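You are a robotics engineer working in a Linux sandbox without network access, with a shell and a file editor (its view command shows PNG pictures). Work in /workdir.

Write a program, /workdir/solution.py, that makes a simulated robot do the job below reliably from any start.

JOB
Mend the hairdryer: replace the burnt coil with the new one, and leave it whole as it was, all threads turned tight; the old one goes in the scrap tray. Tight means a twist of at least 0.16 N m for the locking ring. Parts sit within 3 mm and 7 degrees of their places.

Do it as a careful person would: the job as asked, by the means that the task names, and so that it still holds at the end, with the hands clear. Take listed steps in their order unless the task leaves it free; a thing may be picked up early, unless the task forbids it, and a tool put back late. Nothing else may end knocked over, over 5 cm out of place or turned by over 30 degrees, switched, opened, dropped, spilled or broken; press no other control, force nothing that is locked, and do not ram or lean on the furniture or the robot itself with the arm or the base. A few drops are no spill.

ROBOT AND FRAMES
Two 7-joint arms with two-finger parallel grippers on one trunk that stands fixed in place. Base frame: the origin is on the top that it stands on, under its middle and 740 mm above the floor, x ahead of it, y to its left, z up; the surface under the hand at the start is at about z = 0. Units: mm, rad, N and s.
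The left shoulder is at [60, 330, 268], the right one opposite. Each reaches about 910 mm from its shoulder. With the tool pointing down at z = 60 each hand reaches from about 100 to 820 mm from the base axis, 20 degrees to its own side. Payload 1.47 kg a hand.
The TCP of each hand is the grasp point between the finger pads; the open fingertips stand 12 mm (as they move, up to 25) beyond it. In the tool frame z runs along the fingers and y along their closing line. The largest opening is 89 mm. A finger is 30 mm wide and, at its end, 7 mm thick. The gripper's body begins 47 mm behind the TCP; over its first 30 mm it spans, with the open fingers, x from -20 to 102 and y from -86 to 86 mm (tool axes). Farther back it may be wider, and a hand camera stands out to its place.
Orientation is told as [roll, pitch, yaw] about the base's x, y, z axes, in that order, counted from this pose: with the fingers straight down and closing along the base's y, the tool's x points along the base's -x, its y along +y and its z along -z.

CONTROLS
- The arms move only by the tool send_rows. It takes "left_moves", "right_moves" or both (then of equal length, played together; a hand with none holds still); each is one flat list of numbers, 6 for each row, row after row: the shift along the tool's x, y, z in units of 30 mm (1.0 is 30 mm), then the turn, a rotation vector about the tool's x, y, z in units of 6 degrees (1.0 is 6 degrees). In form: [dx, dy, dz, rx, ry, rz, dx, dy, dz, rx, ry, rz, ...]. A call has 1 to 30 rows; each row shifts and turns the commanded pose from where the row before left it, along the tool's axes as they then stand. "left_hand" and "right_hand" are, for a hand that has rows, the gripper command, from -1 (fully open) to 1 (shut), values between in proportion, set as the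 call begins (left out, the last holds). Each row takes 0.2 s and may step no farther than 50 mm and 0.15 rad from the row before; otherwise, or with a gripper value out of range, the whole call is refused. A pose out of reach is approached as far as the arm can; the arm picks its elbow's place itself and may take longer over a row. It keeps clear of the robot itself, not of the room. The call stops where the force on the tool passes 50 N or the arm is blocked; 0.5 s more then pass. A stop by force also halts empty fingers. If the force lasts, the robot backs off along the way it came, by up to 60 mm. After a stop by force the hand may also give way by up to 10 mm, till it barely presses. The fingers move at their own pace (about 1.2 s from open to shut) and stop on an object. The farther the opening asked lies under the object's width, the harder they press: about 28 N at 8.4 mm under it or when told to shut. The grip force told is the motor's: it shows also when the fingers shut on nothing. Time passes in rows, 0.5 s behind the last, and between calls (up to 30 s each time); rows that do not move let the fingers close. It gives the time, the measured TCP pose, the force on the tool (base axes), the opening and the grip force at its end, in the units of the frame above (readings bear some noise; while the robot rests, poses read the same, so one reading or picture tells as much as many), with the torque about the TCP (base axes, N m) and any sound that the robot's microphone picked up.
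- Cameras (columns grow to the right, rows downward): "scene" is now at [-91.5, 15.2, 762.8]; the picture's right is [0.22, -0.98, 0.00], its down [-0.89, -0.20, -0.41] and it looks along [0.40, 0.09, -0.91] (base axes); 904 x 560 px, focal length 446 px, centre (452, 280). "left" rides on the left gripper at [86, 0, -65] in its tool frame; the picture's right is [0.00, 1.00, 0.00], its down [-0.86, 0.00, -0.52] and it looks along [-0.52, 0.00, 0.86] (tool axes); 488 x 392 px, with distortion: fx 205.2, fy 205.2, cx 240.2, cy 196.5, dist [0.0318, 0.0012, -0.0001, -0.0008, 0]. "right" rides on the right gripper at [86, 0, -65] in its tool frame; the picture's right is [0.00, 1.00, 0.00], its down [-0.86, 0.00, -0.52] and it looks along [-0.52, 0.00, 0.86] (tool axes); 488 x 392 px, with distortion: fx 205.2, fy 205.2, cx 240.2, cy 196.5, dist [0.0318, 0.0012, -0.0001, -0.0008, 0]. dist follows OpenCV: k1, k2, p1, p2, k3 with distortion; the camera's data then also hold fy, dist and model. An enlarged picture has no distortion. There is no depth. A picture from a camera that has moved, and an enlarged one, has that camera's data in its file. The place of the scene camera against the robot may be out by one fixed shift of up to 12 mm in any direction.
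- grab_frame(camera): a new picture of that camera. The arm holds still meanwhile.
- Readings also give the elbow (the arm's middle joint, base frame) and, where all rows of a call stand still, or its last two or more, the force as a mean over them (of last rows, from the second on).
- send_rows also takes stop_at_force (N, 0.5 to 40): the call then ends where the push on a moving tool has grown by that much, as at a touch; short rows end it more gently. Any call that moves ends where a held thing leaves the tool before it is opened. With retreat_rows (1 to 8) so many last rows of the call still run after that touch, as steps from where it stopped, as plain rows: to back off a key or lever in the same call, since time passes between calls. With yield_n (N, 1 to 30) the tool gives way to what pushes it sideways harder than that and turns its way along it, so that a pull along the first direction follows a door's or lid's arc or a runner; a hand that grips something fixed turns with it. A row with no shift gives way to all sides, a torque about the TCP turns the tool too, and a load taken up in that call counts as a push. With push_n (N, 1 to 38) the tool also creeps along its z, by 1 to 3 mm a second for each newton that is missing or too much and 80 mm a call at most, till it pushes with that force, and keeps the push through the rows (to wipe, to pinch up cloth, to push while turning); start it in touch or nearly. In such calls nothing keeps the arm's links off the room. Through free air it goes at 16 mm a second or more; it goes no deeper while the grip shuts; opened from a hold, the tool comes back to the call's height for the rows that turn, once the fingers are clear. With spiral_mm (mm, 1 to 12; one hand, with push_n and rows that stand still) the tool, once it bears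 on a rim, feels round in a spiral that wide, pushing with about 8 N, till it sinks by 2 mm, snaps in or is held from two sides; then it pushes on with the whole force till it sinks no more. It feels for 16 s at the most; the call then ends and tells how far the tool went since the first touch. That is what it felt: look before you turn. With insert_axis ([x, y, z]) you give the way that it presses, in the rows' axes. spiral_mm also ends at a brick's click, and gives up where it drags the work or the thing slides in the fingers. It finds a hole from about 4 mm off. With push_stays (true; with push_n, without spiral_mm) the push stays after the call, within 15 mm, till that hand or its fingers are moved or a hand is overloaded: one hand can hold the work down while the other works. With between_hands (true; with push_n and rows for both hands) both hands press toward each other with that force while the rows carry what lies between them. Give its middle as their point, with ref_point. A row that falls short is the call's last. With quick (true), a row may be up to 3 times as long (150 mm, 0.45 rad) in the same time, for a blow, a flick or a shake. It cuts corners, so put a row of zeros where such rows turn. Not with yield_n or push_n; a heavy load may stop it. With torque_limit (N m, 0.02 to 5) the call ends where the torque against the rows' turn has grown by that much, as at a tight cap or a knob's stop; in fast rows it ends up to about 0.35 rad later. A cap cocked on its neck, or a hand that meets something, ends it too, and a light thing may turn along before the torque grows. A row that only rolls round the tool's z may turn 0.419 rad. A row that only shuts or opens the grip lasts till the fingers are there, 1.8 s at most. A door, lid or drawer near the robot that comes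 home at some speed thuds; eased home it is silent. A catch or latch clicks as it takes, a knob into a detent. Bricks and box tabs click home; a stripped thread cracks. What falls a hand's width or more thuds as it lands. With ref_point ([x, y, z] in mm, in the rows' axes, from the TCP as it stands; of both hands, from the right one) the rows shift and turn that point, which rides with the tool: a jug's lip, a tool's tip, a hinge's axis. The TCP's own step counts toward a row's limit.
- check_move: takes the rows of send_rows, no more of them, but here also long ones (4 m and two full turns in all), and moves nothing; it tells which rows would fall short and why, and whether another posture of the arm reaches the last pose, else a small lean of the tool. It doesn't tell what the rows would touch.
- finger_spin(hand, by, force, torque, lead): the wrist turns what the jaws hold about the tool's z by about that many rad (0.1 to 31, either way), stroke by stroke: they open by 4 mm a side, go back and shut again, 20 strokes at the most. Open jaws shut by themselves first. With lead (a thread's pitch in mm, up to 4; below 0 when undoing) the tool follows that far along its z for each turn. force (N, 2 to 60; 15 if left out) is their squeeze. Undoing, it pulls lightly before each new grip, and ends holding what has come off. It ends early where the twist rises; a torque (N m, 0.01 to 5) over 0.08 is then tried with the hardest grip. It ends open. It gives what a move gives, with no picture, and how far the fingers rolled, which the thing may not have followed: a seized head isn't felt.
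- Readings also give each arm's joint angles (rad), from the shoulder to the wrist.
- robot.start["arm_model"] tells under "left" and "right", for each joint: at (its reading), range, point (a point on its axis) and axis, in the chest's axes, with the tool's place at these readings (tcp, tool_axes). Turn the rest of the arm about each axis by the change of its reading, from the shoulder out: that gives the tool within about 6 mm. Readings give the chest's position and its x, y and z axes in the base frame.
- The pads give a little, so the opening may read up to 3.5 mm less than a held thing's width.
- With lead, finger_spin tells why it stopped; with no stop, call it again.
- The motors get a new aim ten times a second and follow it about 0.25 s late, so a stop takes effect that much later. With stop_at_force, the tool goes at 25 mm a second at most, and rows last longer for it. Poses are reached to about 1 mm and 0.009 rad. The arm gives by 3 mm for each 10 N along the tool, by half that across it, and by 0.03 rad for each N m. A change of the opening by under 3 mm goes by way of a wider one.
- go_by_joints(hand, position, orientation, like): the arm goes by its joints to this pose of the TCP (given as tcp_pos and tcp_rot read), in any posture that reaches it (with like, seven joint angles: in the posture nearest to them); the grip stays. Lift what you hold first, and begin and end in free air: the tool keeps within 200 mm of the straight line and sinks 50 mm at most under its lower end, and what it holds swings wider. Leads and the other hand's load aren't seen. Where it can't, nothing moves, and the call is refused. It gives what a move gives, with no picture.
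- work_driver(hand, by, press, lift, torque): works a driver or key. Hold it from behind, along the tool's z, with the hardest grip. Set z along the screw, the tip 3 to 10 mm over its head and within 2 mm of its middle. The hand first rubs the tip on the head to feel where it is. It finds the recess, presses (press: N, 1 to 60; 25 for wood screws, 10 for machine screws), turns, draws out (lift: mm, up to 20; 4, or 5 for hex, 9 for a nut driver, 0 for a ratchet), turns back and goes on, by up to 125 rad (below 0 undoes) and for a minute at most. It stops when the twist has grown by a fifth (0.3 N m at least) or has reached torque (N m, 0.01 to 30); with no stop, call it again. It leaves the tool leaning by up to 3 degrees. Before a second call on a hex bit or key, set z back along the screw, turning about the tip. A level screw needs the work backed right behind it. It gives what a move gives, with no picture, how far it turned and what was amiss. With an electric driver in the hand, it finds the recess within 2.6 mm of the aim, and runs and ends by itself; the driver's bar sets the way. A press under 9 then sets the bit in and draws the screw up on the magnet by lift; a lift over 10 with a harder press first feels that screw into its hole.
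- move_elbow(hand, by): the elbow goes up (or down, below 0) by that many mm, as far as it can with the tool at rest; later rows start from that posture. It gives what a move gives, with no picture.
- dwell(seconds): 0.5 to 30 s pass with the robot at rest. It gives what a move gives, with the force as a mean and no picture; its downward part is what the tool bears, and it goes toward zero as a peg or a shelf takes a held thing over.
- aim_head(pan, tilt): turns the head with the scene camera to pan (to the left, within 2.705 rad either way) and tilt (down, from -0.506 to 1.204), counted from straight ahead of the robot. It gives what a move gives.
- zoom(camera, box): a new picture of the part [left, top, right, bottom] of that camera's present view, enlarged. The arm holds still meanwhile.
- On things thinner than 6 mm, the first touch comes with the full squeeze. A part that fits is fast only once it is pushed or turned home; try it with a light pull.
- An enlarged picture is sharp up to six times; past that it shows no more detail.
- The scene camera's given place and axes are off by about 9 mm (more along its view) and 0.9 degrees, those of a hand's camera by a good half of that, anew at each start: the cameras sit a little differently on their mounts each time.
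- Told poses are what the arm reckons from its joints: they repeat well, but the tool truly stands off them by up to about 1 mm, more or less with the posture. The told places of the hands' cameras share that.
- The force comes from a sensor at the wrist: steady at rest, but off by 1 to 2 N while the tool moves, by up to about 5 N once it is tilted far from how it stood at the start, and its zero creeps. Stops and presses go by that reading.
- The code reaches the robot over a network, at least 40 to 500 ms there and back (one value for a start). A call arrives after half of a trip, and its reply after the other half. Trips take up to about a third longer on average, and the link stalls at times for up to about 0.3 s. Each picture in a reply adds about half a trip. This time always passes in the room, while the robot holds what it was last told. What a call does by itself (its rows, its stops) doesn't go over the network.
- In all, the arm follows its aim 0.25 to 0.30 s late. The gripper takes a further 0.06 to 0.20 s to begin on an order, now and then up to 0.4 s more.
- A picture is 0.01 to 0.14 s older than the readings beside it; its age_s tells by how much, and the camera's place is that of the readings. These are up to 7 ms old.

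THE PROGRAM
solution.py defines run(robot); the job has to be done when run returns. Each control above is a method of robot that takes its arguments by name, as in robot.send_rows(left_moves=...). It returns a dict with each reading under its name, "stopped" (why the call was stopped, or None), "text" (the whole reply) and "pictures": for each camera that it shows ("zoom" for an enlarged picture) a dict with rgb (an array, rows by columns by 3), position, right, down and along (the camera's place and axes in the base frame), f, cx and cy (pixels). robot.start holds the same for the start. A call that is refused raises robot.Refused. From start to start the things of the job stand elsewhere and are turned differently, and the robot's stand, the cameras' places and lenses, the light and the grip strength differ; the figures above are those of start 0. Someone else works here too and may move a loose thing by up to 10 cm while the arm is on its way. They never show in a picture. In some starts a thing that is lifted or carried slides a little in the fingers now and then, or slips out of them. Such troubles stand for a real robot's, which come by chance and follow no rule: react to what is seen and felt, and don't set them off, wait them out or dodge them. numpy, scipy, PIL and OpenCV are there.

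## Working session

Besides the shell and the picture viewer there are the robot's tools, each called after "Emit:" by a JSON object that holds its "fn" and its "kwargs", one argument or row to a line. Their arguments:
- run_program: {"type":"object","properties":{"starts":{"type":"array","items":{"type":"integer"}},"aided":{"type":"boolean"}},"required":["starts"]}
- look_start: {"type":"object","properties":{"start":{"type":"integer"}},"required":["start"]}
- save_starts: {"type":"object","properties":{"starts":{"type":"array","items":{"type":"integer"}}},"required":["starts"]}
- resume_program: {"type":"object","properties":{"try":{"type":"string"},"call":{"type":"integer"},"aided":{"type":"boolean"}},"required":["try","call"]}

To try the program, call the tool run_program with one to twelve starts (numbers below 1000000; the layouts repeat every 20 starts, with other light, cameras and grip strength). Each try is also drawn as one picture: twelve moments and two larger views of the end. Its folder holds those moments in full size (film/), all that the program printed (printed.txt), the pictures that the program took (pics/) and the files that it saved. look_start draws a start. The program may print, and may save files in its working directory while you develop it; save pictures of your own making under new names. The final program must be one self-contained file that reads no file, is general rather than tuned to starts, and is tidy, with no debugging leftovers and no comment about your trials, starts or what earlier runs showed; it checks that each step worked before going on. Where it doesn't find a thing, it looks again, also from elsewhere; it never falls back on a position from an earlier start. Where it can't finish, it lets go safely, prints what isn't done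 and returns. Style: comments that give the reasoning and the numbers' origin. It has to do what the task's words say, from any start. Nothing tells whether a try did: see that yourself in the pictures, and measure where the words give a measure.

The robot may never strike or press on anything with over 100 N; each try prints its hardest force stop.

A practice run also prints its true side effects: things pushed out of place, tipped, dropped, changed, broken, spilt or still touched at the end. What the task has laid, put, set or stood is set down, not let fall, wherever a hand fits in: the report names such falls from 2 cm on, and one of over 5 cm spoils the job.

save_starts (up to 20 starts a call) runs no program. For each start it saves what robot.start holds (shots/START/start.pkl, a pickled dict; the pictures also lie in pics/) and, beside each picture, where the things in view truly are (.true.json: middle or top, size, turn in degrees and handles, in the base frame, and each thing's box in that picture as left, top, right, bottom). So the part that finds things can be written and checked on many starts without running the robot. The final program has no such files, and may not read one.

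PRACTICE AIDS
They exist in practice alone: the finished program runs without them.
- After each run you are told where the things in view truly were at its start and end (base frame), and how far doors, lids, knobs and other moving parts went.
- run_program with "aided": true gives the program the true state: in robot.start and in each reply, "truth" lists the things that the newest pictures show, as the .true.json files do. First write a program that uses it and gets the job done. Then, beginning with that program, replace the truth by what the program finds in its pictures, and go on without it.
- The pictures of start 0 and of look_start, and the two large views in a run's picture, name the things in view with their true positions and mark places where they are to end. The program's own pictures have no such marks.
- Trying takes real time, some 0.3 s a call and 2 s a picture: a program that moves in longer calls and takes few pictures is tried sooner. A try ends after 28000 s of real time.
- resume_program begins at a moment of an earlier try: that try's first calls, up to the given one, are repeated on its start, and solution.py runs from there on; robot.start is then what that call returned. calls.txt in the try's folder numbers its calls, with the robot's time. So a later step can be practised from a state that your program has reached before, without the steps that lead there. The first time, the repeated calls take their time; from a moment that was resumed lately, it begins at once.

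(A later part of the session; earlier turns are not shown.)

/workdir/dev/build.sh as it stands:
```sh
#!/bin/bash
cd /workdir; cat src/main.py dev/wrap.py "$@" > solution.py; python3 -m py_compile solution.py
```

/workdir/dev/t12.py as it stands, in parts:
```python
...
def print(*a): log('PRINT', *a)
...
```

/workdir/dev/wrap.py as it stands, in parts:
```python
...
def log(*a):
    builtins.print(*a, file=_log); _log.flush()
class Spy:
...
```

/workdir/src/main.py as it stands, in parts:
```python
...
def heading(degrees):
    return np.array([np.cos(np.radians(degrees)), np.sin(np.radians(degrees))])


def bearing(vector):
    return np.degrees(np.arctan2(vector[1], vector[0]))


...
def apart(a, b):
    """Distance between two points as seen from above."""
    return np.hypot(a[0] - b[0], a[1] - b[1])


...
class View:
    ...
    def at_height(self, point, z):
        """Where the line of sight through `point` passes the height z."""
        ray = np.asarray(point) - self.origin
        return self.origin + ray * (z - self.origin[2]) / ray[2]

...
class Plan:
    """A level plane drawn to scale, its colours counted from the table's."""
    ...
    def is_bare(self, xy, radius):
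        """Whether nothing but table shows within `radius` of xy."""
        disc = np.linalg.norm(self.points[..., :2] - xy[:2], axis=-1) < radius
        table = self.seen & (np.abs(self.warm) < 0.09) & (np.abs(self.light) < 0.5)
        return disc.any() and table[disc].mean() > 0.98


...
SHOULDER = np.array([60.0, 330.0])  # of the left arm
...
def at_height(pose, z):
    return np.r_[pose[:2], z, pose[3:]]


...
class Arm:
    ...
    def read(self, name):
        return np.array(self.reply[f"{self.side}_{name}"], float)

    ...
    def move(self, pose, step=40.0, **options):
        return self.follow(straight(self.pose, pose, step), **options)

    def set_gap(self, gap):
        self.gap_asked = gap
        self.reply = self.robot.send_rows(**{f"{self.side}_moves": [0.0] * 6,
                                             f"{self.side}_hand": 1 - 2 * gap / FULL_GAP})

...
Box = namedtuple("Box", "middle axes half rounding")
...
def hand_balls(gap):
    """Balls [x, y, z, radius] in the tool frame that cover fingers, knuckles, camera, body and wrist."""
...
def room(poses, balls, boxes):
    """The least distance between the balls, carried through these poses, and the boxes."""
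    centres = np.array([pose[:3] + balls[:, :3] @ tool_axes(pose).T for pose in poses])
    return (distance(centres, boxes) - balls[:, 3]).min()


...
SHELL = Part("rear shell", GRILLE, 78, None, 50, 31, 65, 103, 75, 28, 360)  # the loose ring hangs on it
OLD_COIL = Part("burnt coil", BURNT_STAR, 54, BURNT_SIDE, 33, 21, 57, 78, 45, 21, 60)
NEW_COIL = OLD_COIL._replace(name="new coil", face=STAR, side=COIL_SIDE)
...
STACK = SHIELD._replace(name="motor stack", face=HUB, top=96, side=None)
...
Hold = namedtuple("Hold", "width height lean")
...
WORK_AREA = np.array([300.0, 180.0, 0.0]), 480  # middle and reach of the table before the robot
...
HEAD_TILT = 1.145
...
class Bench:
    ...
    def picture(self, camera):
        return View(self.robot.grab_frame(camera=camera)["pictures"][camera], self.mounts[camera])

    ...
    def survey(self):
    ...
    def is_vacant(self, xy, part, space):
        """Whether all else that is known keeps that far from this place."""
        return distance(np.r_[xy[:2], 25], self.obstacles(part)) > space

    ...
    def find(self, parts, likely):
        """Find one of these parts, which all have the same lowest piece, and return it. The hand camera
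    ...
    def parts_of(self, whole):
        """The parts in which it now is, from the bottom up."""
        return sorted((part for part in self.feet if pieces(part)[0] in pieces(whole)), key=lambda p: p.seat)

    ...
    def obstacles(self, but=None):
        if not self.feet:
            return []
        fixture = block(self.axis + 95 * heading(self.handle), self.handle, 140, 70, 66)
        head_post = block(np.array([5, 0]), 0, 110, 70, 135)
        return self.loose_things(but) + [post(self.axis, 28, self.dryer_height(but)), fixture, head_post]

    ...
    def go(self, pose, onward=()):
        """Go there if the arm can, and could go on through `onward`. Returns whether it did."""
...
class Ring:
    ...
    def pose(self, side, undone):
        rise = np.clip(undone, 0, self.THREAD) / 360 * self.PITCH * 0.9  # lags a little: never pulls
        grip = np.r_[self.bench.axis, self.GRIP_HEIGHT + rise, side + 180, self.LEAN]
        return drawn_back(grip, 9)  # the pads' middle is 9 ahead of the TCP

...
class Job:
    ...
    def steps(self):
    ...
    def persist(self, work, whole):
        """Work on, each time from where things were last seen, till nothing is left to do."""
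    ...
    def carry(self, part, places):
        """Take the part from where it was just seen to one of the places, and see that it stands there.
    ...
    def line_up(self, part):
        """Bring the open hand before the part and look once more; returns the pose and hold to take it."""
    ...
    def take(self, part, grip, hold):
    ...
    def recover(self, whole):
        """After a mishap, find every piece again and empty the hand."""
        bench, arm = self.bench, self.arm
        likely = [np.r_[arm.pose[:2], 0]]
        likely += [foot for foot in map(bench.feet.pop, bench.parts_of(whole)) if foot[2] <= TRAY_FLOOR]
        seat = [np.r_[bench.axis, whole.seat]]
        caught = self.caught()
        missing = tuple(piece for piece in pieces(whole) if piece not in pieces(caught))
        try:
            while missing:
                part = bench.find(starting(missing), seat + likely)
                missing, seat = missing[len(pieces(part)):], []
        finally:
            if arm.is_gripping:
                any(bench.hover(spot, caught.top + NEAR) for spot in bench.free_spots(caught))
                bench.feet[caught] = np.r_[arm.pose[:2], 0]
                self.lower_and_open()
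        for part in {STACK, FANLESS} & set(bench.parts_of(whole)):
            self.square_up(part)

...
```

```bash
cd /workdir; sed -i 's/^            if arm.is_gripping:$/            if caught and arm.is_gripping:/' src/main.py; cat dev/t10.py; sed -n 1,60p runs/048_start78/log.txt | grep -v check | cut -c1-200 | head -50; grep -n "put\b\|put/" runs/048_start78/log.txt | cut -c1-200
```

```text
# ---- test: go on from the natural slip of the stack
import pickle, base64
STATE = pickle.loads(base64.b64decode("gASVxwMAAAAAAAB9lCiMBm1vdW50c5R9lCiMBXNjZW5llIwWbnVtcHkuX2NvcmUubXVsdGlhcnJheZSMDF9yZWNvbnN0cnVjdJSTlIwFbnVtcHmUjAduZGFycmF5lJOUSwCFlEMBYpSHlFKUKEsBSwaFlGgHjAVkdHlwZZSTlIwCZjiUiYiHlFKUKEsDjAE8lE5OTkr/////Sv////9LAHSUYolDMIr/uzbxPxJAcTXCTXCr/L+juBAlggHqPwAAAAAAAAAAAAAAAAAAAAAAAAAAAAAAAJR0lGKMBGxlZnSUaAZoCUsAhZRoC4eUUpQoSwFLBoWUaBOJQzBMc3uMbH4gwIg/YZ5mR/w/taCzd+9tBMAWhhZogoNcP5guL40FW2W/gh0MBmyvWj+UdJRidYwEYXhpc5RoBmgJSwCFlGgLh5RSlChLAUsChZRoE4lDEDiQ2Dz51HVAitkHa8mdZUCUdJRijAZoYW5kbGWUaASMBnNjYWxhcpSTlGgTQwgAAAAAACBsQJSGlFKUjAdsZWFmbGV0lF2UKGgGaAlLAIWUaAuHlFKUKEsBSwOFlGgTiUMYh+MyITOkgEBuD+Ibf+pAQNLz2PI2tF1AlHSUYmgGaAlLAIWUaAuHlFKUKEsBSwNLA4aUaBOJQ0gfLVJC9hHeP6hMWOh6tus/9wuKdKjjxT8YmV5voQrqvwEAAAAAAOA/VXNMA+n00r/0C4p0qOPVvwAAAAAAAAAAGy1SQvYR7j+UdJRiaAZoCUsAhZRoC4eUUpQoSwFLA4WUaBCMAmk4lImIh5RSlChLA2gUTk5OSv////9K/////0sAdJRiiUMYKAAAAAAAAADXAAAAAAAAAI0AAAAAAAAAlHSUYksAdJRhjApieXN0YW5kZXJzlF2UKGgGaAlLAIWUaAuHlFKUKEsBSwOFlGgTiUMYFLA/AfsDeECRvA3J27B9QAAAAAAAQDBAlHSUYmgGaAlLAIWUaAuHlFKUKEsBSwNLA4aUaBOJQ0gAAAAAAADwPwAAAAAAAAAAAAAAAAAAAAAAAAAAAAAAAAAAAAAAAPA/AAAAAAAAAAAAAAAAAAAAAAAAAAAAAAAAAAAAAAAA8D+UdJRiaAZoCUsAhZRoC4eUUpQoSwFLA4WUaBOJQxgAAAAAAAAAAAAAAAAAAAAAAAAAAABAMECUdJRiSxl0lGGMBHRyYXmUKGgGaAlLAIWUaAuHlFKUKEsBSwKFlGgTiUMQAAAAwBEmY0AAAAAg3HBXwJR0lGJHQGBih2AAAABHQFxc9cAAAABHQEHgf0AAAAB0lHUu"))
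def run(robot):
    try:
        spy = Spy(robot); spy.start = dict(robot.start, pictures=robot.grab_frame(camera='left')['pictures'])
        job = Job(spy); b = job.bench
        b.__dict__.update(STATE); b.leaflet = [Box(*x) for x in b.leaflet]; b.bystanders = [Box(*x) for x in b.bystanders]
        b.feet = {SHELL: np.r_[417, 272.9, 0], STACK: np.r_[288.5, 299.6, 0], NEW_COIL: np.r_[b.axis, 45], OLD_COIL: np.r_[154, -100, 4]}
        b.held, b.hold, job.taken_yaw, job.arm.gap_asked = STACK, Hold(41, 53, 0), job.arm.pose[3], 30
        job.ring.undone = 1080
        spy.aim_head(pan=0.22, tilt=HEAD_TILT); b.head_view = b.picture('scene'); b.table = Plan(b.head_view, *WORK_AREA)
        job.recover(STACK)
        log('TEST   found', [(p.name, b.feet[p].round().tolist(), p in b.toppled) for p in b.parts_of(STACK)])
        for name, step in job.steps()[6:]: step()
    except Exception:
        log(traceback.format_exc()); builtins.print(traceback.format_exc()[-300:])
[1] survey n=2  t=1.2 [390.6 330.3 363.4] [0. 0. 0.] F [0.1, 0.0, 0.2] T [-0.01, 0.01, 0.0] gap 88.8 0.0  
[2] survey n=9  t=4.0 [390.6 330.3 363.4] [0. 0. 0.] F [0.0, 0.1, 0.2] T [-0.01, 0.0, 0.0] gap 88.8 0.0  
[3] survey n=1  t=5.1 [390.6 330.3 363.4] [0. 0. 0.] F [0.1, -0.1, 0.1] T [0.01, 0.01, 0.0] gap 88.8 0.2  
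[4] survey n=30  t=12.1 [369.4 400.2 351.6] [   0.1   -0.1 -134.9] F [0.0, 0.0, 0.1] T [0.0, -0.01, 0.0] gap 88.8 0.0  
[6] head_looks/travel/go n=1  t=13.7 [370.5 400.3 350.3] [   0.1   -0.1 -135. ] F [-0.2, 0.0, 0.0] T [-0.01, -0.03, 0.0] gap 88.8 0.1  
[7] survey/head_looks n=0 {'pan': 0.22, 'tilt': 1.15} t=15.2 [370.6 400.3 350.4] [   0.1   -0.1 -135. ] F [-0.1, 0.1, 0.1] T [-0.01, -0.01, -0.01] gap 88.8 0.0  
[8] grab_frame survey/head_looks/picture {'camera': 'scene'}
[9] zoom survey/find_dryer/zoom {'camera': 'scene', 'box': [295, 114, 594, 299]}
       match_by_size GRILLE 0.84 [347.76 159.08 134.7 ] 0
[11] calibrate/travel/go n=27  t=23.9 [334.9 155.3 292.9] [ 0.4 -0.2 47.5] F [-0.1, -0.3, 0.0] T [0.04, -0.02, 0.0] gap 88.8 0.2  
[12] zoom survey/calibrate/zoom {'camera': 'left', 'box': [152, 96, 326, 236]}
       match_by_size GRILLE 0.88 [349.46 169.37 148.9 ] 0
[14] calibrate/travel/go n=5  t=27.1 [349.3 169.4 198.5] [ 0.1  0.1 47.5] F [-0.1, -0.4, -0.1] T [0.05, -0.02, -0.01] gap 88.8 0.1  
[15] zoom survey/calibrate/zoom {'camera': 'left', 'box': [149, 148, 332, 295]}
       match_by_size GRILLE 0.87 [350.02 169.42 149.1 ] 0
[17] calibrate/travel/go n=25  t=34.4 [349.7 169.1 199. ] [   0.     0.  -132.6] F [-0.1, 0.0, 0.1] T [0.0, -0.01, -0.01] gap 88.8 0.1  
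[18] zoom survey/calibrate/zoom {'camera': 'left', 'box': [140, 139, 341, 301]}
       match_by_size GRILLE 0.87 [349.2  176.73 149.1 ] 0
[20] head_looks/travel/go n=12  t=39.1 [368.8 399.9 350.3] [   0.2   -0.2 -134.8] F [-0.2, -0.2, 0.0] T [0.03, -0.02, -0.01] gap 88.8 0.0  
[21] survey/look_round/head_looks n=0 {'pan': 0.22, 'tilt': 1.15} t=40.5 [369.  399.5 350.4] [   0.1   -0.2 -134.8] F [-0.2, -0.1, -0.1] T [0.02, -0.03, -0.01] gap 88.8 0.1  
[22] grab_frame look_round/head_looks/picture {'camera': 'scene'}
       match other 0.85 [578.55  84.13   0.  ] 309
[23] zoom survey/look_round/zoom {'camera': 'scene', 'box': [212, 129, 363, 222]}
       match STAR 0.11 [396.79 453.63  54.  ] 4
[24] zoom survey/look_round/zoom {'camera': 'scene', 'box': [432, 181, 583, 274]}
       match STAR 0.83 [365.69  26.66  54.  ] 44
[25] undo/take_stance/set_gap n=1 {'left_hand': -0.71} t=44.2 [369.  399.5 350.3] [   0.1   -0.2 -134.8] F [-0.1, -0.2, 0.2] T [0.04, -0.02, -0.01] gap 76.0 0.0  
[28] take_stance/travel/go n=14  t=48.8 [349.5 173.1 197.7] [   0.1    0.3 -115. ] F [-0.2, 0.2, -0.1] T [-0.04, -0.03, -0.01] gap 76.0 0.1  
[29] open_up/undo/take_stance n=7  t=51.2 [395.8 273.1 160.2] [   0.3  -52.  -115.1] F [-0.2, 0.1, -0.5] T [-0.06, 0.04, 0.02] gap 76.0 0.0  
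[30] open_up/undo/take_stance n=3  t=52.8 [365.6 208.5 105.4] [   0.1  -52.  -115. ] F [-0.2, 0.0, -0.3] T [-0.02, 0.02, 0.03] gap 76.0 0.2  
[31] open_up/undo/take_stance n=8 {'stop_at_force': 10} t=55.3 [352.7 179.8  80.2] [  -0.1  -52.  -114.9] F [-0.1, 0.2, -0.4] T [-0.05, 0.03, 0.04] gap 76.0 0.1  
[32] turn_out/open_and_swing/swing n=7  t=57.7 [356.1 175.4  80.3] [   0.   -52.  -160.1] F [-0.5, 0.1, -0.2] T [-0.01, 0.0, 0.01] gap 76.0 0.0  
[33] turn_out/close/set_gap n=1 {'left_hand': -0.26} t=59.8 [356.2 175.6  80.5] [  -0.1  -52.  -160.2] F [-0.1, -0.1, -0.1] T [0.02, 0.06, -0.06] gap 61.2 16.6  
[34] undo/turn_out/swing n=13  t=63.4 [347.7 179.6  81.1] [ -0.1 -52.1 -70.2] F [2.1, -3.1, 0.2] T [-0.05, -0.02, 0.03] gap 61.2 16.4  
[35] turn_out/open_and_swing/set_gap n=1 {'left_hand': -0.66} t=65.0 [347.2 179.9  80.9] [ -0.2 -52.  -69.9] F [-0.1, 0.2, 0.0] T [-0.03, 0.0, 0.03] gap 73.6 0.1  
[36] turn_out/open_and_swing/swing n=13  t=68.5 [356.5 175.5  81.1] [   0.   -51.9 -160.2] F [-0.1, -0.3, 0.0] T [0.03, 0.02, -0.04] gap 73.6 0.1  
[37] turn_out/close/set_gap n=1 {'left_hand': -0.26} t=70.7 [356.7 175.8  81.2] [  -0.1  -51.9 -160.1] F [-0.1, -0.1, 0.1] T [0.0, 0.03, -0.02] gap 61.2 16.0  
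[38] undo/turn_out/swing n=13  t=74.2 [347.5 179.7  81.8] [  0. -52. -70.] F [1.0, 0.1, 0.9] T [-0.03, 0.03, 0.0] gap 61.2 16.4  
[39] turn_out/open_and_swing/set_gap n=1 {'left_hand': -0.66} t=75.8 [347.2 179.7  81.5] [ -0.1 -52.  -70. ] F [-0.2, 0.3, 0.0] T [-0.03, -0.02, 0.04] gap 73.6 0.0  
[40] turn_out/open_and_swing/swing n=13  t=79.4 [356.7 175.1  81.8] [   0.1  -52.1 -160.2] F [-0.4, -0.2, -0.2] T [0.01, 0.02, -0.02] gap 73.6 0.0  
[41] turn_out/close/set_gap n=1 {'left_hand': -0.26} t=81.5 [356.7 175.9  82.1] [   0.   -52.1 -159.9] F [-0.3, 0.2, 0.1] T [0.0, 0.03, 0.0] gap 61.2 16.8  
[42] undo/turn_out/swing n=13  t=85.2 [347.4 180.   82.8] [  0.  -52.  -69.9] F [0.8, -0.1, 0.6] T [-0.05, -0.01, -0.01] gap 61.2 16.6  
[43] turn_out/open_and_swing/set_gap n=1 {'left_hand': -0.66} t=86.8 [347.1 179.9  82.5] [  0.  -51.9 -69.9] F [-0.2, 0.2, -0.3] T [-0.05, -0.03, 0.03] gap 73.6 0.1  
[44] turn_out/open_and_swing/swing n=13  t=90.3 [356.5 175.8  82.7] [  -0.6  -52.2 -159.5] F [-0.2, 0.1, 0.1] T [0.0, -0.01, 0.01] gap 73.6 0.1  
[45] turn_out/close/set_gap n=1 {'left_hand': -0.26} t=92.4 [356.5 175.8  82.6] [  -0.5  -52.3 -159.4] F [0.0, -0.4, 0.0] T [0.24, 0.11, 0.0] gap 61.2 16.8  
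[46] undo/turn_out/swing n=13  t=96.0 [347.5 179.6  83.2] [ -0.4 -52.1 -69.6] F [2.2, -3.1, -0.2] T [-0.07, 0.02, 0.01] gap 61.2 16.2  
[47] turn_out/open_and_swing/set_gap n=1 {'left_hand': -0.66} t=98.0 [347.5 179.6  83.2] [ -0.4 -52.1 -69.6] F [0.0, 0.1, -0.1] T [-0.02, 0.0, 0.02] gap 73.6 0.1  
[48] turn_out/open_and_swing/swing n=13  t=101.5 [356.4 176.3  83. ] [  -0.2  -51.9 -159.6] F [-0.1, 0.0, -0.1] T [0.0, 0.02, -0.01] gap 73.6 0.2  
[49] turn_out/close/set_gap n=1 {'left_hand': -0.26} t=103.9 [356.7 176.   83.2] [  -0.1  -51.9 -160. ] F [0.0, -0.2, 0.4] T [0.02, 0.01, 0.0] gap 61.2 16.2  
[50] undo/turn_out/swing n=13  t=107.5 [347.4 180.   83.8] [ -0.1 -52.  -69.7] F [3.0, 0.4, 0.0] T [-0.04, 0.06, 0.04] gap 61.2 16.0  
115:[103] put/approach/go n=16  t=228.0 [418.9 271.7 105.5] [ -0.1   0.1 151.5] F [-0.4, 0.2, -0.4] T [-0.02, -0.06, 0.0] gap 48.4 25.2  
116:[104] check put/approach/can_follow every row is in reach
117:[105] set_aside/put/lower n=15 {'stop_at_force': 4} t=232.4 [418.5 271.   64.8] [ -0.1   0.  151.5] F [-0.1, -0.1, 0.5] T [0.0, -0.01, 0.01] gap 48.4 25.2 STOP stopped in row 15 (left hand): the f
118:[106] set_aside/put/set_gap n=1 {'left_hand': -0.66} t=234.0 [418.5 271.   64.8] [ -0.1   0.  151.5] F [-0.5, 0.1, -0.1] T [-0.01, -0.08, 0.01] gap 73.6 0.1  
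119:[107] open_up/set_aside/put n=4  t=235.8 [418.8 271.4 124.2] [ -0.1   0.2 151.4] F [-0.7, 0.4, 0.1] T [-0.04, -0.12, 0.0] gap 73.6 0.0  
574:PRINT Not done: take out fan, motor and heat shield; put the burnt coil in the scrap tray; fit the new coil; put back heat shield, motor and fan; put on the rear shell; tighten the locking ring.
```

```bash
cd /workdir; bash dev/build.sh
```

```text
(no output)
```

Emit:
{"fn": "run_program", "kwargs": {
  "starts": [78,64,37,40,30,24]
}}

```text
start 78: the program ran to its end; ended at 601 s after 290 calls; force stops 0; side effects: none; picture: runs/049_start78/film.png
truly, at the start (base frame, mm): coil middle [364.0, 24.0, 27.0], turned -15.0 degrees; rear shell middle [350.0, 173.0, 114.0], turned -135.0 degrees; locking ring middle [350.0, 173.0, 74.0], turned -135.0 degrees; scrap top [131.0, -145.0, 4.0], turned -135.0 degrees; leaflet middle [640.0, 7.0, 133.0], turned -141.0 degrees; jam pot middle [385.0, 477.0, 18.0], turned -148.0 degrees
truly, at the end (base frame, mm): heat shield middle [351.0, 172.0, 76.0], turned -135.0 degrees; fan motor middle [350.0, 172.0, 123.0], turned -135.0 degrees; fan wheel middle [350.0, 172.0, 137.0], turned -135.0 degrees; rear shell middle [350.0, 173.0, 114.0], turned -134.0 degrees; locking ring middle [350.0, 173.0, 74.0], turned -128.0 degrees; burnt coil middle [131.0, -146.0, 31.0], turned -135.0 degrees; scrap top [131.0, -145.0, 4.0], turned -135.0 degrees; jam pot middle [385.0, 477.0, 18.0], turned -148.0 degrees
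The locking ring took a twist of 0.86 N m.
The hairdryer is mended, and the burnt coil is in the scrap tray.

start 64: the program ran to its end; ended at 488 s after 309 calls; force stops 0; side effects: none; picture: runs/049_start64/film.png
truly, at the start (base frame, mm): coil middle [247.0, 193.0, 27.0], turned 3.0 degrees; rear shell middle [350.0, 173.0, 114.0], turned -135.0 degrees; locking ring middle [350.0, 173.0, 74.0], turned -135.0 degrees; scrap top [153.0, -96.0, 4.0], turned -144.0 degrees; leaflet middle [529.0, 16.0, 133.0], turned -150.0 degrees; jam pot middle [385.0, 477.0, 18.0], turned -149.0 degrees; scrap tray middle [153.0, -96.0, 15.0], turned -144.0 degrees
truly, at the end (base frame, mm): heat shield middle [350.0, 172.0, 77.0], turned -135.0 degrees; fan motor middle [351.0, 172.0, 123.0], turned -135.0 degrees; fan wheel middle [351.0, 173.0, 138.0], turned -135.0 degrees; rear shell middle [350.0, 173.0, 114.0], turned -129.0 degrees; locking ring middle [350.0, 173.0, 74.0], turned -124.0 degrees; burnt coil middle [154.0, -97.0, 31.0], turned -135.0 degrees; scrap top [153.0, -96.0, 4.0], turned -144.0 degrees; jam pot middle [385.0, 477.0, 18.0], turned -149.0 degrees
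Once more: the rear shell slipped from the fingers.
The locking ring took a twist of 0.48 N m.
The hairdryer is mended, and the burnt coil is in the scrap tray.

start 37: the program ran to its end; ended at 532 s after 379 calls; force stops 0; side effects: none; picture: runs/049_start37/film.png
truly, at the start (base frame, mm): coil middle [26.0, 135.0, 27.0], turned 143.0 degrees; rear shell middle [279.0, 173.0, 114.0], turned -135.0 degrees; locking ring middle [279.0, 173.0, 74.0], turned -135.0 degrees; scrap top [60.0, -145.0, 4.0], turned -135.0 degrees; leaflet middle [538.0, 17.0, 133.0], turned -136.0 degrees; jam pot middle [315.0, 477.0, 18.0], turned -149.0 degrees
truly, at the end (base frame, mm): heat shield middle [279.0, 173.0, 77.0], turned -136.0 degrees; fan motor middle [279.0, 173.0, 123.0], turned -136.0 degrees; fan wheel middle [279.0, 173.0, 138.0], turned -136.0 degrees; rear shell middle [279.0, 173.0, 114.0], turned -135.0 degrees; locking ring middle [279.0, 173.0, 74.0], turned -134.0 degrees; burnt coil middle [60.0, -146.0, 31.0], turned -137.0 degrees; scrap top [60.0, -145.0, 4.0], turned -135.0 degrees; jam pot middle [315.0, 477.0, 18.0], turned -149.0 degrees
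The locking ring took a twist of 0.68 N m.
The hairdryer is mended, and the burnt coil is in the scrap tray.

start 40: the program ran to its end; ended at 554 s after 329 calls; force stops 0; side effects: none; picture: runs/049_start40/film.png
truly, at the start (base frame, mm): coil middle [162.0, 265.0, 27.0], turned -152.0 degrees; rear shell middle [315.0, 279.0, 114.0], turned -135.0 degrees; locking ring middle [315.0, 279.0, 74.0], turned -135.0 degrees; scrap top [150.0, 32.0, 4.0], turned 53.0 degrees; leaflet middle [438.0, -40.0, 133.0], turned -127.0 degrees; jam pot middle [350.0, 583.0, 18.0], turned -149.0 degrees; scrap tray middle [150.0, 32.0, 15.0], turned 53.0 degrees
truly, at the end (base frame, mm): heat shield middle [316.0, 279.0, 76.0], turned -135.0 degrees; fan motor middle [315.0, 279.0, 123.0], turned -135.0 degrees; fan wheel middle [315.0, 280.0, 137.0], turned -135.0 degrees; rear shell middle [314.0, 279.0, 114.0], turned -135.0 degrees; locking ring middle [315.0, 279.0, 74.0], turned -47.0 degrees; burnt coil middle [151.0, 30.0, 31.0], turned -135.0 degrees; scrap top [150.0, 32.0, 4.0], turned 53.0 degrees; jam pot middle [350.0, 583.0, 18.0], turned -149.0 degrees
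The locking ring took a twist of 0.51 N m.
The hairdryer is mended, and the burnt coil is in the scrap tray.

start 30: the program ran to its end; ended at 659 s after 362 calls; force stops 0; side effects: none; picture: runs/049_start30/film.png
truly, at the start (base frame, mm): coil middle [183.0, 216.0, 27.0], turned 111.0 degrees; rear shell middle [279.0, 173.0, 114.0], turned -135.0 degrees; locking ring middle [279.0, 173.0, 74.0], turned -135.0 degrees; scrap top [60.0, -145.0, 4.0], turned -135.0 degrees; jam pot middle [315.0, 477.0, 18.0], turned -149.0 degrees; leaflet middle [507.0, 84.0, 133.0], turned -124.0 degrees
truly, at the end (base frame, mm): heat shield middle [280.0, 174.0, 77.0], turned -135.0 degrees; fan motor middle [280.0, 174.0, 123.0], turned -136.0 degrees; fan wheel middle [280.0, 174.0, 138.0], turned -136.0 degrees; rear shell middle [280.0, 174.0, 114.0], turned -135.0 degrees; locking ring middle [279.0, 173.0, 74.0], turned -113.0 degrees; burnt coil middle [61.0, -145.0, 31.0], turned -136.0 degrees; scrap top [60.0, -145.0, 4.0], turned -135.0 degrees; jam pot middle [315.0, 477.0, 18.0], turned -149.0 degrees; leaflet middle [507.0, 84.0, 133.0], turned -124.0 degrees
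The locking ring took a twist of 0.52 N m.
The hairdryer is mended, and the burnt coil is in the scrap tray.

start 24: the program ran to its end; ended at 491 s after 291 calls; force stops 0; side effects: none; picture: runs/049_start24/film.png
truly, at the start (base frame, mm): coil middle [247.0, 193.0, 27.0], turned 3.0 degrees; rear shell middle [350.0, 173.0, 114.0], turned -135.0 degrees; locking ring middle [350.0, 173.0, 74.0], turned -135.0 degrees; scrap top [153.0, -96.0, 4.0], turned -144.0 degrees; leaflet middle [529.0, 16.0, 133.0], turned -150.0 degrees; jam pot middle [385.0, 477.0, 18.0], turned -149.0 degrees
truly, at the end (base frame, mm): heat shield middle [350.0, 173.0, 77.0], turned -134.0 degrees; fan motor middle [350.0, 173.0, 123.0], turned -131.0 degrees; fan wheel middle [350.0, 173.0, 138.0], turned -131.0 degrees; rear shell middle [350.0, 173.0, 114.0], turned -134.0 degrees; locking ring middle [350.0, 173.0, 74.0], turned -136.0 degrees; burnt coil middle [153.0, -97.0, 31.0], turned -135.0 degrees; scrap top [153.0, -96.0, 4.0], turned -144.0 degrees; jam pot middle [385.0, 477.0, 18.0], turned -149.0 degrees
The locking ring took a twist of 0.53 N m.
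The hairdryer is mended, and the burnt coil is in the scrap tray.
```

```bash
cd /workdir; cat > dev/t13.py <<'EOF'


# ---- test: survey only, and save the bench's state
import pickle
def run(robot):
    job = Job(Spy(robot)); b = job.bench; b.survey()
    S = dict(mounts=b.mounts, axis=b.axis, handle=b.handle, leaflet=[tuple(x) for x in b.leaflet], bystanders=[tuple(x) for x in b.bystanders], tray=b.tray, coil=b.feet.get(NEW_COIL))
    pickle.dump(S, open('state.pkl', 'wb'))
EOF
bash dev/build.sh dev/t13.py
```

```text
(no output)
```

Emit:
{"fn": "run_program", "kwargs": {
  "starts": [78],
  "aided": true
}}

```text
start 78: the program ran to its end; ended at 43 s after 24 calls; force stops 0; side effects: none; picture: runs/050_start78/film.png
truly, at the start (base frame, mm): coil middle [364.0, 24.0, 27.0], turned -15.0 degrees; rear shell middle [350.0, 173.0, 114.0], turned -135.0 degrees; locking ring middle [350.0, 173.0, 74.0], turned -135.0 degrees; scrap top [131.0, -145.0, 4.0], turned -135.0 degrees; leaflet middle [640.0, 7.0, 133.0], turned -141.0 degrees; jam pot middle [385.0, 477.0, 18.0], turned -148.0 degrees
truly, at the end (base frame, mm): coil middle [364.0, 24.0, 27.0], turned -15.0 degrees; rear shell middle [350.0, 173.0, 114.0], turned -135.0 degrees; locking ring middle [350.0, 173.0, 74.0], turned -135.0 degrees; scrap top [131.0, -145.0, 4.0], turned -135.0 degrees; jam pot middle [385.0, 477.0, 18.0], turned -148.0 degrees
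```

```bash
cd /workdir; ls runs/050_start78; cat > dev/mk14.py <<'EOF'
import base64, sys
b=base64.b64encode(open(sys.argv[1],'rb').read()).decode()
open('dev/t14.py','w').write('''

# ---- test: go on from a natural slip of the stack on its way out
import pickle, base64
STATE = pickle.loads(base64.b64decode("%s"))
def run(robot):
    try:
        spy = Spy(robot); spy.start = dict(robot.start, pictures=robot.grab_frame(camera='left')['pictures'])
        job = Job(spy); b = job.bench; coil = STATE.pop('coil')
        b.__dict__.update(STATE); b.leaflet = [Box(*x) for x in b.leaflet]; b.bystanders = [Box(*x) for x in b.bystanders]
        b.feet = {SHELL: np.r_[418.8, 271.4, 0], STACK: np.r_[b.axis, 49], OLD_COIL: np.r_[b.axis, 45], NEW_COIL: coil}
        b.held, b.hold, job.taken_yaw, job.arm.gap_asked = STACK, Hold(41, 53, 0), job.arm.pose[3], 30
        job.ring.undone = 1080
        spy.aim_head(pan=0.22, tilt=HEAD_TILT); b.head_view = b.picture('scene'); b.table = Plan(b.head_view, *WORK_AREA)
        job.recover(STACK)
        log('TEST   found', [(p.name, b.feet[p].round().tolist(), p in b.toppled) for p in b.parts_of(STACK)])
        for name, step in job.steps()[2:]: step()
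    except Exception:
        log(traceback.format_exc()); builtins.print(traceback.format_exc()[-300:])
''' % b)
EOF
python3 dev/mk14.py $(find runs/050_start78 -name state.pkl); bash dev/build.sh dev/t14.py
```

```text
calls.txt
film
film.png
log.txt
pics
printed.txt
solution.py
state.pkl
```

Emit:
{"fn": "resume_program", "kwargs": {
  "try": "048_start78",
  "call": 120,
  "aided": true
}}

```text
start 78: the program ran to its end; ended at 693 s after 223 calls; force stops 0; side effects: none; picture: runs/051_start78/film.png
truly, at the start (base frame, mm): coil middle [364.0, 24.0, 27.0], turned -15.0 degrees; rear shell middle [350.0, 173.0, 114.0], turned -135.0 degrees; locking ring middle [350.0, 173.0, 74.0], turned -135.0 degrees; scrap top [131.0, -145.0, 4.0], turned -135.0 degrees; leaflet middle [640.0, 7.0, 133.0], turned -141.0 degrees; jam pot middle [385.0, 477.0, 18.0], turned -148.0 degrees
truly, at the end (base frame, mm): heat shield middle [351.0, 172.0, 77.0], turned -134.0 degrees; fan motor middle [351.0, 173.0, 123.0], turned -133.0 degrees; fan wheel middle [352.0, 172.0, 138.0], turned -100.0 degrees; rear shell middle [350.0, 173.0, 114.0], turned -134.0 degrees; locking ring middle [350.0, 173.0, 74.0], turned -132.0 degrees; burnt coil middle [132.0, -146.0, 31.0], turned -135.0 degrees; scrap top [131.0, -145.0, 4.0], turned -135.0 degrees; jam pot middle [385.0, 477.0, 18.0], turned -148.0 degrees
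The locking ring took a twist of 0.85 N m.
```

```bash
cd /workdir; grep -v "check \|^        truth" runs/051_start78/log.txt | cut -c1-170 | head -75
```

```text
[1]  n=0 {'pan': 0.22, 'tilt': 1.15} t=258.1 [349.1 173.3 174. ] [  0.1   0.3 151.5] F [-0.3, 0.2, -0.1] T [-0.01, -0.05, 0.01] gap 36.9 27.2  
[2] grab_frame picture {'camera': 'scene'}
[4] find/hover/go n=4  t=261.0 [349.3 172.9 270.2] [  0.   -0.1 151.7] F [-0.6, 0.1, -0.2] T [-0.02, -0.08, 0.0] gap 36.9 26.9  
[5] zoom find/look_for/zoom {'camera': 'left', 'box': [196, 129, 278, 195]}
       match DISC 0.93 [348.49 172.82 130.  ] 0
[7] recover/hover/go n=11  t=265.2 [458.4 122.3 104.5] [ -0.3   0.1 152.6] F [-0.5, 0.4, 0.0] T [-0.05, -0.08, 0.0] gap 36.9 26.8  
[8] recover/lower_and_open n=27 {'stop_at_force': 4} t=271.4 [458.  122.   31.4] [  0.   -0.2 152.6] F [-0.3, 0.3, -0.2] T [-0.04, -0.05, 0.01] gap 36.9 26.3 STOP stopped
[9] recover/lower_and_open/set_gap n=1 {'left_hand': -0.37} t=273.0 [458.9 123.1  31.7] [  0.   -0.2 152.6] F [-0.7, 0.5, -0.4] T [-0.07, -0.1, 0.0] gap 60.8 0.0  
[10] recover/lower_and_open n=5  t=274.9 [458.4 122.8 102.1] [  0.   -0.2 152.6] F [-0.4, 0.2, -0.4] T [-0.03, -0.05, 0.0] gap 60.8 0.0  
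[11] recover/square_up/set_gap n=1 {'left_hand': -0.46} t=276.7 [458.5 122.7 101.9] [  0.   -0.2 152.6] F [-0.5, 0.3, -0.1] T [-0.05, -0.09, 0.0] gap 64.8 0.0  
[13] square_up/approach/go n=10  t=280.1 [349.5 173.5 175.4] [ -0.2   0.  106.2] F [-0.5, 0.0, -0.2] T [0.01, -0.1, 0.0] gap 64.8 0.2  
[15] recover/square_up n=27 {'stop_at_force': 5} t=286.9 [350.2 172.8 101.2] [ -0.2  -0.1 106.3] F [-0.8, 0.3, 0.4] T [-0.03, -0.09, 0.0] gap 64.8 0.0 STOP stopped in row
[16] recover/square_up/set_gap n=1 {'left_hand': 0.26} t=289.5 [350.3 172.7 101.7] [ -0.2   0.  106.8] F [-0.4, 0.2, 0.2] T [-0.04, -0.04, 0.0] gap 40.8 27.7  
[17] recover/square_up/set_gap n=1 {'left_hand': -0.46} t=291.0 [350.3 172.7 101.7] [ -0.2   0.  106.8] F [-0.3, 0.3, -0.1] T [-0.04, -0.04, 0.0] gap 64.8 0.1  
[19] square_up/approach/go n=16  t=295.6 [349.5 173.5 176. ] [   0.2    0.1 -163.1] F [-0.3, 0.2, -0.1] T [-0.02, -0.04, 0.0] gap 64.8 0.0  
[21] recover/square_up n=27 {'stop_at_force': 5} t=302.5 [348.8 172.5  99.4] [   0.2    0.1 -163.2] F [-0.5, 0.2, 0.5] T [-0.02, -0.06, 0.0] gap 64.8 0.0 STOP stopped in 
TEST   found [('shield with the motor', [348.0, 173.0, 49.0], False), ('fan', [458.0, 122.0, 0.0], False)]
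[23] find/hover/go n=10  t=305.9 [349.2 173.1 176. ] [  0.   -0.1 151.1] F [-0.4, 0.3, -0.1] T [-0.05, -0.07, 0.0] gap 64.8 0.1  
[24] zoom find/look_for/zoom {'camera': 'left', 'box': [177, 167, 295, 262]}
       match DISC 0.81 [350.6  171.53 130.  ] 0
[25] set_aside/line_up/set_gap n=1 {'left_hand': -0.46} t=307.7 [349.2 173.1 176. ] [  0.   -0.1 151.1] F [-0.3, 0.3, -0.1] T [-0.04, -0.04, 0.0] gap 64.8 0.2  
[27] line_up/approach/go n=2  t=309.5 [350.9 172.1 175.9] [  0.   -0.1 151.1] F [-0.4, 0.2, -0.1] T [-0.02, -0.07, 0.0] gap 64.8 0.0  
[29] zoom line_up/look_for/zoom {'camera': 'left', 'box': [155, 149, 317, 279]}
       match DISC 0.81 [350.78 171.64 130.  ] 0
[30] set_aside/take n=1  t=311.7 [351.1 172.2 167.7] [  0.   -0.2 151.1] F [-0.1, 0.3, 0.0] T [-0.03, -0.02, 0.0] gap 64.8 0.1  
[31] set_aside/take n=14 {'stop_at_force': 5} t=315.4 [350.6 171.7 101.7] [  0.   -0.2 151.6] F [-0.5, 0.2, 0.1] T [-0.02, -0.07, -0.01] gap 64.8 0.0  
[32] set_aside/take/set_gap n=1 {'left_hand': 0.33} t=317.2 [350.8 171.6 102. ] [  0.   -0.1 151.6] F [-0.1, 0.5, 0.2] T [-0.03, -0.04, 0.0] gap 40.0 25.2  
[33] set_aside/take n=15 {'stop_at_force': 12} t=321.2 [350.5 171.7 174.1] [  0.   -0.2 151.6] F [-0.2, 0.3, -0.9] T [-0.05, -0.03, 0.0] gap 40.0 25.6  
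[35] put/approach/go n=13  t=325.2 [298.9 281.7  78.1] [  0.   -0.2 151.7] F [-0.3, 0.4, -0.7] T [-0.05, -0.05, 0.0] gap 40.0 25.6  
[37] set_aside/put/lower n=10 {'stop_at_force': 4} t=328.6 [299.1 281.7  53.1] [  0.3   0.2 151.1] F [-0.3, 0.8, 0.1] T [-0.04, -0.03, 0.01] gap 40.0 25.2 STOP stopped in
[38] set_aside/put/set_gap n=1 {'left_hand': -0.46} t=330.4 [299.1 281.7  53.1] [  0.3   0.2 151.1] F [-0.2, 0.5, -0.2] T [-0.07, -0.03, 0.0] gap 65.2 0.1  
[39] set_aside/put n=5  t=332.4 [298.3 281.7 127. ] [ -0.2   0.1 151.6] F [-0.2, 0.3, -0.1] T [-0.04, -0.05, 0.0] gap 65.2 0.1  
[40] zoom set_aside/look_for/zoom {'camera': 'left', 'box': [154, 149, 316, 279]}
       match DISC 0.80 [298.7  281.16  81.  ] 0
[42] find_tray/hover/go n=22  t=338.8 [ 135.1 -137.7  219.5] [ 0.1 -0.2 99.5] F [-0.4, 0.3, 0.1] T [-0.03, -0.05, 0.0] gap 65.2 0.0  
[43] grab_frame scrap/find_tray/picture {'camera': 'left'}
[45] find/hover/go n=16  t=344.0 [350.9 172.4 144.3] [  0.    0.  111.5] F [-0.6, 0.4, -0.4] T [-0.05, -0.09, 0.0] gap 65.2 0.0  
[46] zoom find/look_for/zoom {'camera': 'left', 'box': [177, 168, 296, 264]}
       match BURNT_STAR 0.64 [349.56 172.52  99.  ] 44
[47] scrap/line_up/set_gap n=1 {'left_hand': -0.28} t=346.2 [350.8 172.4 144.6] [  0.    0.  111.5] F [-0.4, 0.5, 0.2] T [-0.08, -0.07, 0.0] gap 57.2 0.1  
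[49] line_up/approach/go n=7  t=349.1 [350.4 172.1 145. ] [  0.    0.  151.3] F [-0.2, 0.3, 0.0] T [-0.04, -0.04, 0.0] gap 57.2 0.1  
[51] zoom line_up/look_for/zoom {'camera': 'left', 'box': [155, 151, 316, 280]}
       match BURNT_STAR 0.61 [349.07 172.49  99.  ] 44
[52] scrap/take n=1  t=351.3 [349.4 171.8 137.4] [  0.   -0.1 151.2] F [-0.3, 0.3, 0.1] T [-0.04, -0.05, 0.0] gap 57.2 0.1  
[53] scrap/take n=8 {'stop_at_force': 5} t=353.8 [349.1 172.4 102. ] [  0.    0.  151.7] F [-0.2, 0.4, 0.1] T [-0.05, -0.04, 0.0] gap 57.2 0.2  
[54] scrap/take/set_gap n=1 {'left_hand': 0.51} t=355.8 [349.1 172.6 102.1] [  0.    0.  151.7] F [0.0, 0.5, 0.4] T [-0.04, -0.04, 0.01] gap 32.5 25.4  
[55] scrap/take n=11 {'stop_at_force': 12} t=358.9 [349.3 172.5 153.7] [  0.    0.  151.7] F [-0.4, 0.5, -0.4] T [-0.07, -0.06, 0.0] gap 32.5 25.3  
[57] put/approach/go n=29  t=366.1 [ 130.5 -145.6   84.8] [ -0.1  -0.1 151.1] F [-0.1, 0.5, -0.5] T [-0.07, -0.02, 0.0] gap 32.5 24.8  
[59] scrap/put/lower n=10 {'stop_at_force': 4} t=369.6 [ 131.9 -145.7   61. ] [  0.   -0.1 151.2] F [-0.3, 0.0, 0.3] T [-0.05, -0.05, 0.0] gap 32.5 25.0 STOP stopped in r
[60] scrap/put/set_gap n=1 {'left_hand': -0.28} t=371.2 [ 131.9 -145.7   61. ] [ -0.1  -0.1 151.2] F [-0.4, 0.4, 0.2] T [-0.05, -0.05, 0.0] gap 57.2 0.2  
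[61] scrap/put n=3  t=372.8 [ 131.7 -145.1  103.8] [  0.    0.1 151.7] F [-0.2, 0.3, -0.1] T [-0.04, -0.03, -0.01] gap 57.2 0.1  
[62] zoom scrap/look_for/zoom {'camera': 'left', 'box': [154, 149, 317, 279]}
       match BURNT_STAR 0.71 [ 131.6  -145.66   58.  ] 44
[65] find_tray/hover/go n=13  t=377.8 [ 131.6 -144.6  220.6] [-0.1  0.1 98.9] F [-0.2, 0.1, 0.0] T [-0.01, -0.03, 0.0] gap 57.2 0.0  
[66] grab_frame scrap/find_tray/picture {'camera': 'left'}
[68] find/hover/go n=1  t=380.0 [ 131.3 -145.8  197.2] [ 0.  -0.1 98.4] F [-0.2, 0.5, -0.3] T [-0.07, -0.03, 0.0] gap 57.2 0.0  
[69] zoom find/look_for/zoom {'camera': 'left', 'box': [75, 33, 398, 292]}
       match BURNT_STAR 0.78 [ 131.9  -145.75   58.  ] 44
[71] find/hover/go n=10  t=384.3 [366.2  28.  194.1] [  0.3   0.1 135.2] F [-0.4, 0.2, 0.0] T [-0.02, -0.07, 0.0] gap 57.2 0.0  
[72] zoom find/look_for/zoom {'camera': 'left', 'box': [77, 33, 399, 292]}
       match STAR 0.80 [363.52  24.58  54.  ] 44
[73] fit/line_up/set_gap n=1 {'left_hand': -0.28} t=386.4 [366.1  27.6 194.2] [  0.3   0.1 135.2] F [-0.3, 0.0, 0.1] T [-0.01, -0.05, 0.01] gap 57.2 0.0  
[75] line_up/approach/go n=9  t=389.6 [363.1  24.8  99.6] [  0.1  -0.2 104.9] F [-0.2, 0.1, -0.2] T [-0.02, -0.04, 0.0] gap 57.2 0.1  
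[77] zoom line_up/look_for/zoom {'camera': 'left', 'box': [153, 149, 316, 280]}
       match STAR 0.62 [364.05  24.35  54.  ] 44
[78] fit/take n=1  t=392.1 [363.9  24.4  91.8] [  0.1  -0.1 104.9] F [-0.3, 0.3, 0.2] T [-0.04, -0.04, 0.0] gap 57.2 0.0  
[79] fit/take n=8 {'stop_at_force': 5} t=394.6 [363.9  24.5  56.9] [  0.1  -0.1 105. ] F [-0.5, 0.1, 0.3] T [-0.01, -0.07, 0.0] gap 57.2 0.0  
[80] fit/take/set_gap n=1 {'left_hand': 0.51} t=396.4 [363.9  24.6  56.6] [  0.1  -0.1 104.9] F [-0.5, 0.3, 0.1] T [-0.03, -0.05, 0.0] gap 32.5 24.8  
[81] fit/take n=5 {'stop_at_force': 12} t=398.4 [363.9  24.6  78.1] [  0.1  -0.1 104.9] F [-0.6, 0.3, -0.3] T [-0.04, -0.09, 0.0] gap 32.0 25.4  
[83] put/approach/go n=14  t=402.6 [349.1 173.6 156. ] [ -0.3   0.3 105. ] F [-0.6, 0.3, -0.5] T [-0.04, -0.08, 0.0] gap 32.0 24.6  
[85] fit/put/lower n=20 {'stop_at_force': 4} t=407.1 [349.8 172.8 115.8] [ -0.2   0.3 105. ] F [-0.7, 0.6, 0.7] T [-0.03, -0.05, 0.0] gap 32.0 24.8 STOP stopped in row 16
[86] fit/put/set_gap n=1 {'left_hand': -0.28} t=408.7 [349.8 172.8 115.7] [ -0.2   0.3 104.9] F [-0.4, 0.2, 0.2] T [-0.02, -0.05, 0.0] gap 56.8 0.1  
[87] fit/put n=2  t=410.1 [349.  172.9 145.5] [  0.2  -0.2 104.4] F [-0.5, 0.2, 0.3] T [-0.01, -0.08, 0.0] gap 56.8 0.1  
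[88] zoom fit/look_for/zoom {'camera': 'left', 'box': [153, 149, 315, 279]}
       match STAR 0.57 [350.37 172.72  99.  ] 40
```

```bash
cd /workdir; cp src/main.py dev/main_v51.py; cat > dev/t1.py <<'EOF'


# ---- test: topple the new coil on purpose, then let the program stand it up
def _test(robot):
    job = Job(robot); bench, arm = job.bench, job.arm
    bench.survey()
    rng = np.random.default_rng(int(robot.start['pictures']['scene']['rgb'].sum()) % 9973)
    def state():
        T = {t['name']: t for c in ('scene', 'left') for t in robot._r.grab_frame(camera=c).get('truth', [])}
        return [(T[k]['centre'], T[k]['tilt']) for k in ('coil',) if k in T]
    for k in range(3):
        def grab(part):
            bench.find([part], [bench.feet[part]])
            if part in bench.toppled: return job.carry(part, [])
            job.take(part, *job.line_up(part)); return True
        job.persist(grab, NEW_COIL)
        for _ in range(200):
            spot = np.r_[bench.axis + rng.uniform(90, 260) * heading(rng.uniform(0, 360)), 0]
            pose = np.r_[spot[:2], 85, bearing(spot[:2] - SHOULDER) + 180 + rng.uniform(-150, 150), -52]
            if apart(spot, SHOULDER) > 180 and bench.is_vacant(spot, NEW_COIL, 70) and bench.table.is_bare(spot, 40) and room([pose], hand_balls(57), bench.obstacles()) > 15 and bench.go(pose): break
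        arm.move(at_height(pose, 50), step=3, stop_at_force=4)
        arm.set_gap(60); arm.move(np.r_[pose[:2], 120, pose[3], 0]); t = arm.reply['clock']
        log('TEST dropped at', pose.round(), state())
        def attempt(part):
            bench.find([part], [bench.feet[part]])
            if part not in bench.toppled: return True
            log('TEST   lies', bench.feet[part].round(), bench.facing[part], state())
            job.carry(part, []); log('TEST   hold', bench.hold)
        job.recover(NEW_COIL)
        job.persist(attempt, NEW_COIL)
        log('TEST stands', bench.feet[NEW_COIL].round(), state(), round(arm.reply['clock'] - t), 's')
def print(*a): log('PRINT', *a)
def run(robot):
    try: _test(Spy(robot))
    except Exception as e:
        log(traceback.format_exc()); log('TEST FAILED', e)
EOF
bash dev/build.sh dev/t1.py
```

```text
(no output)
```

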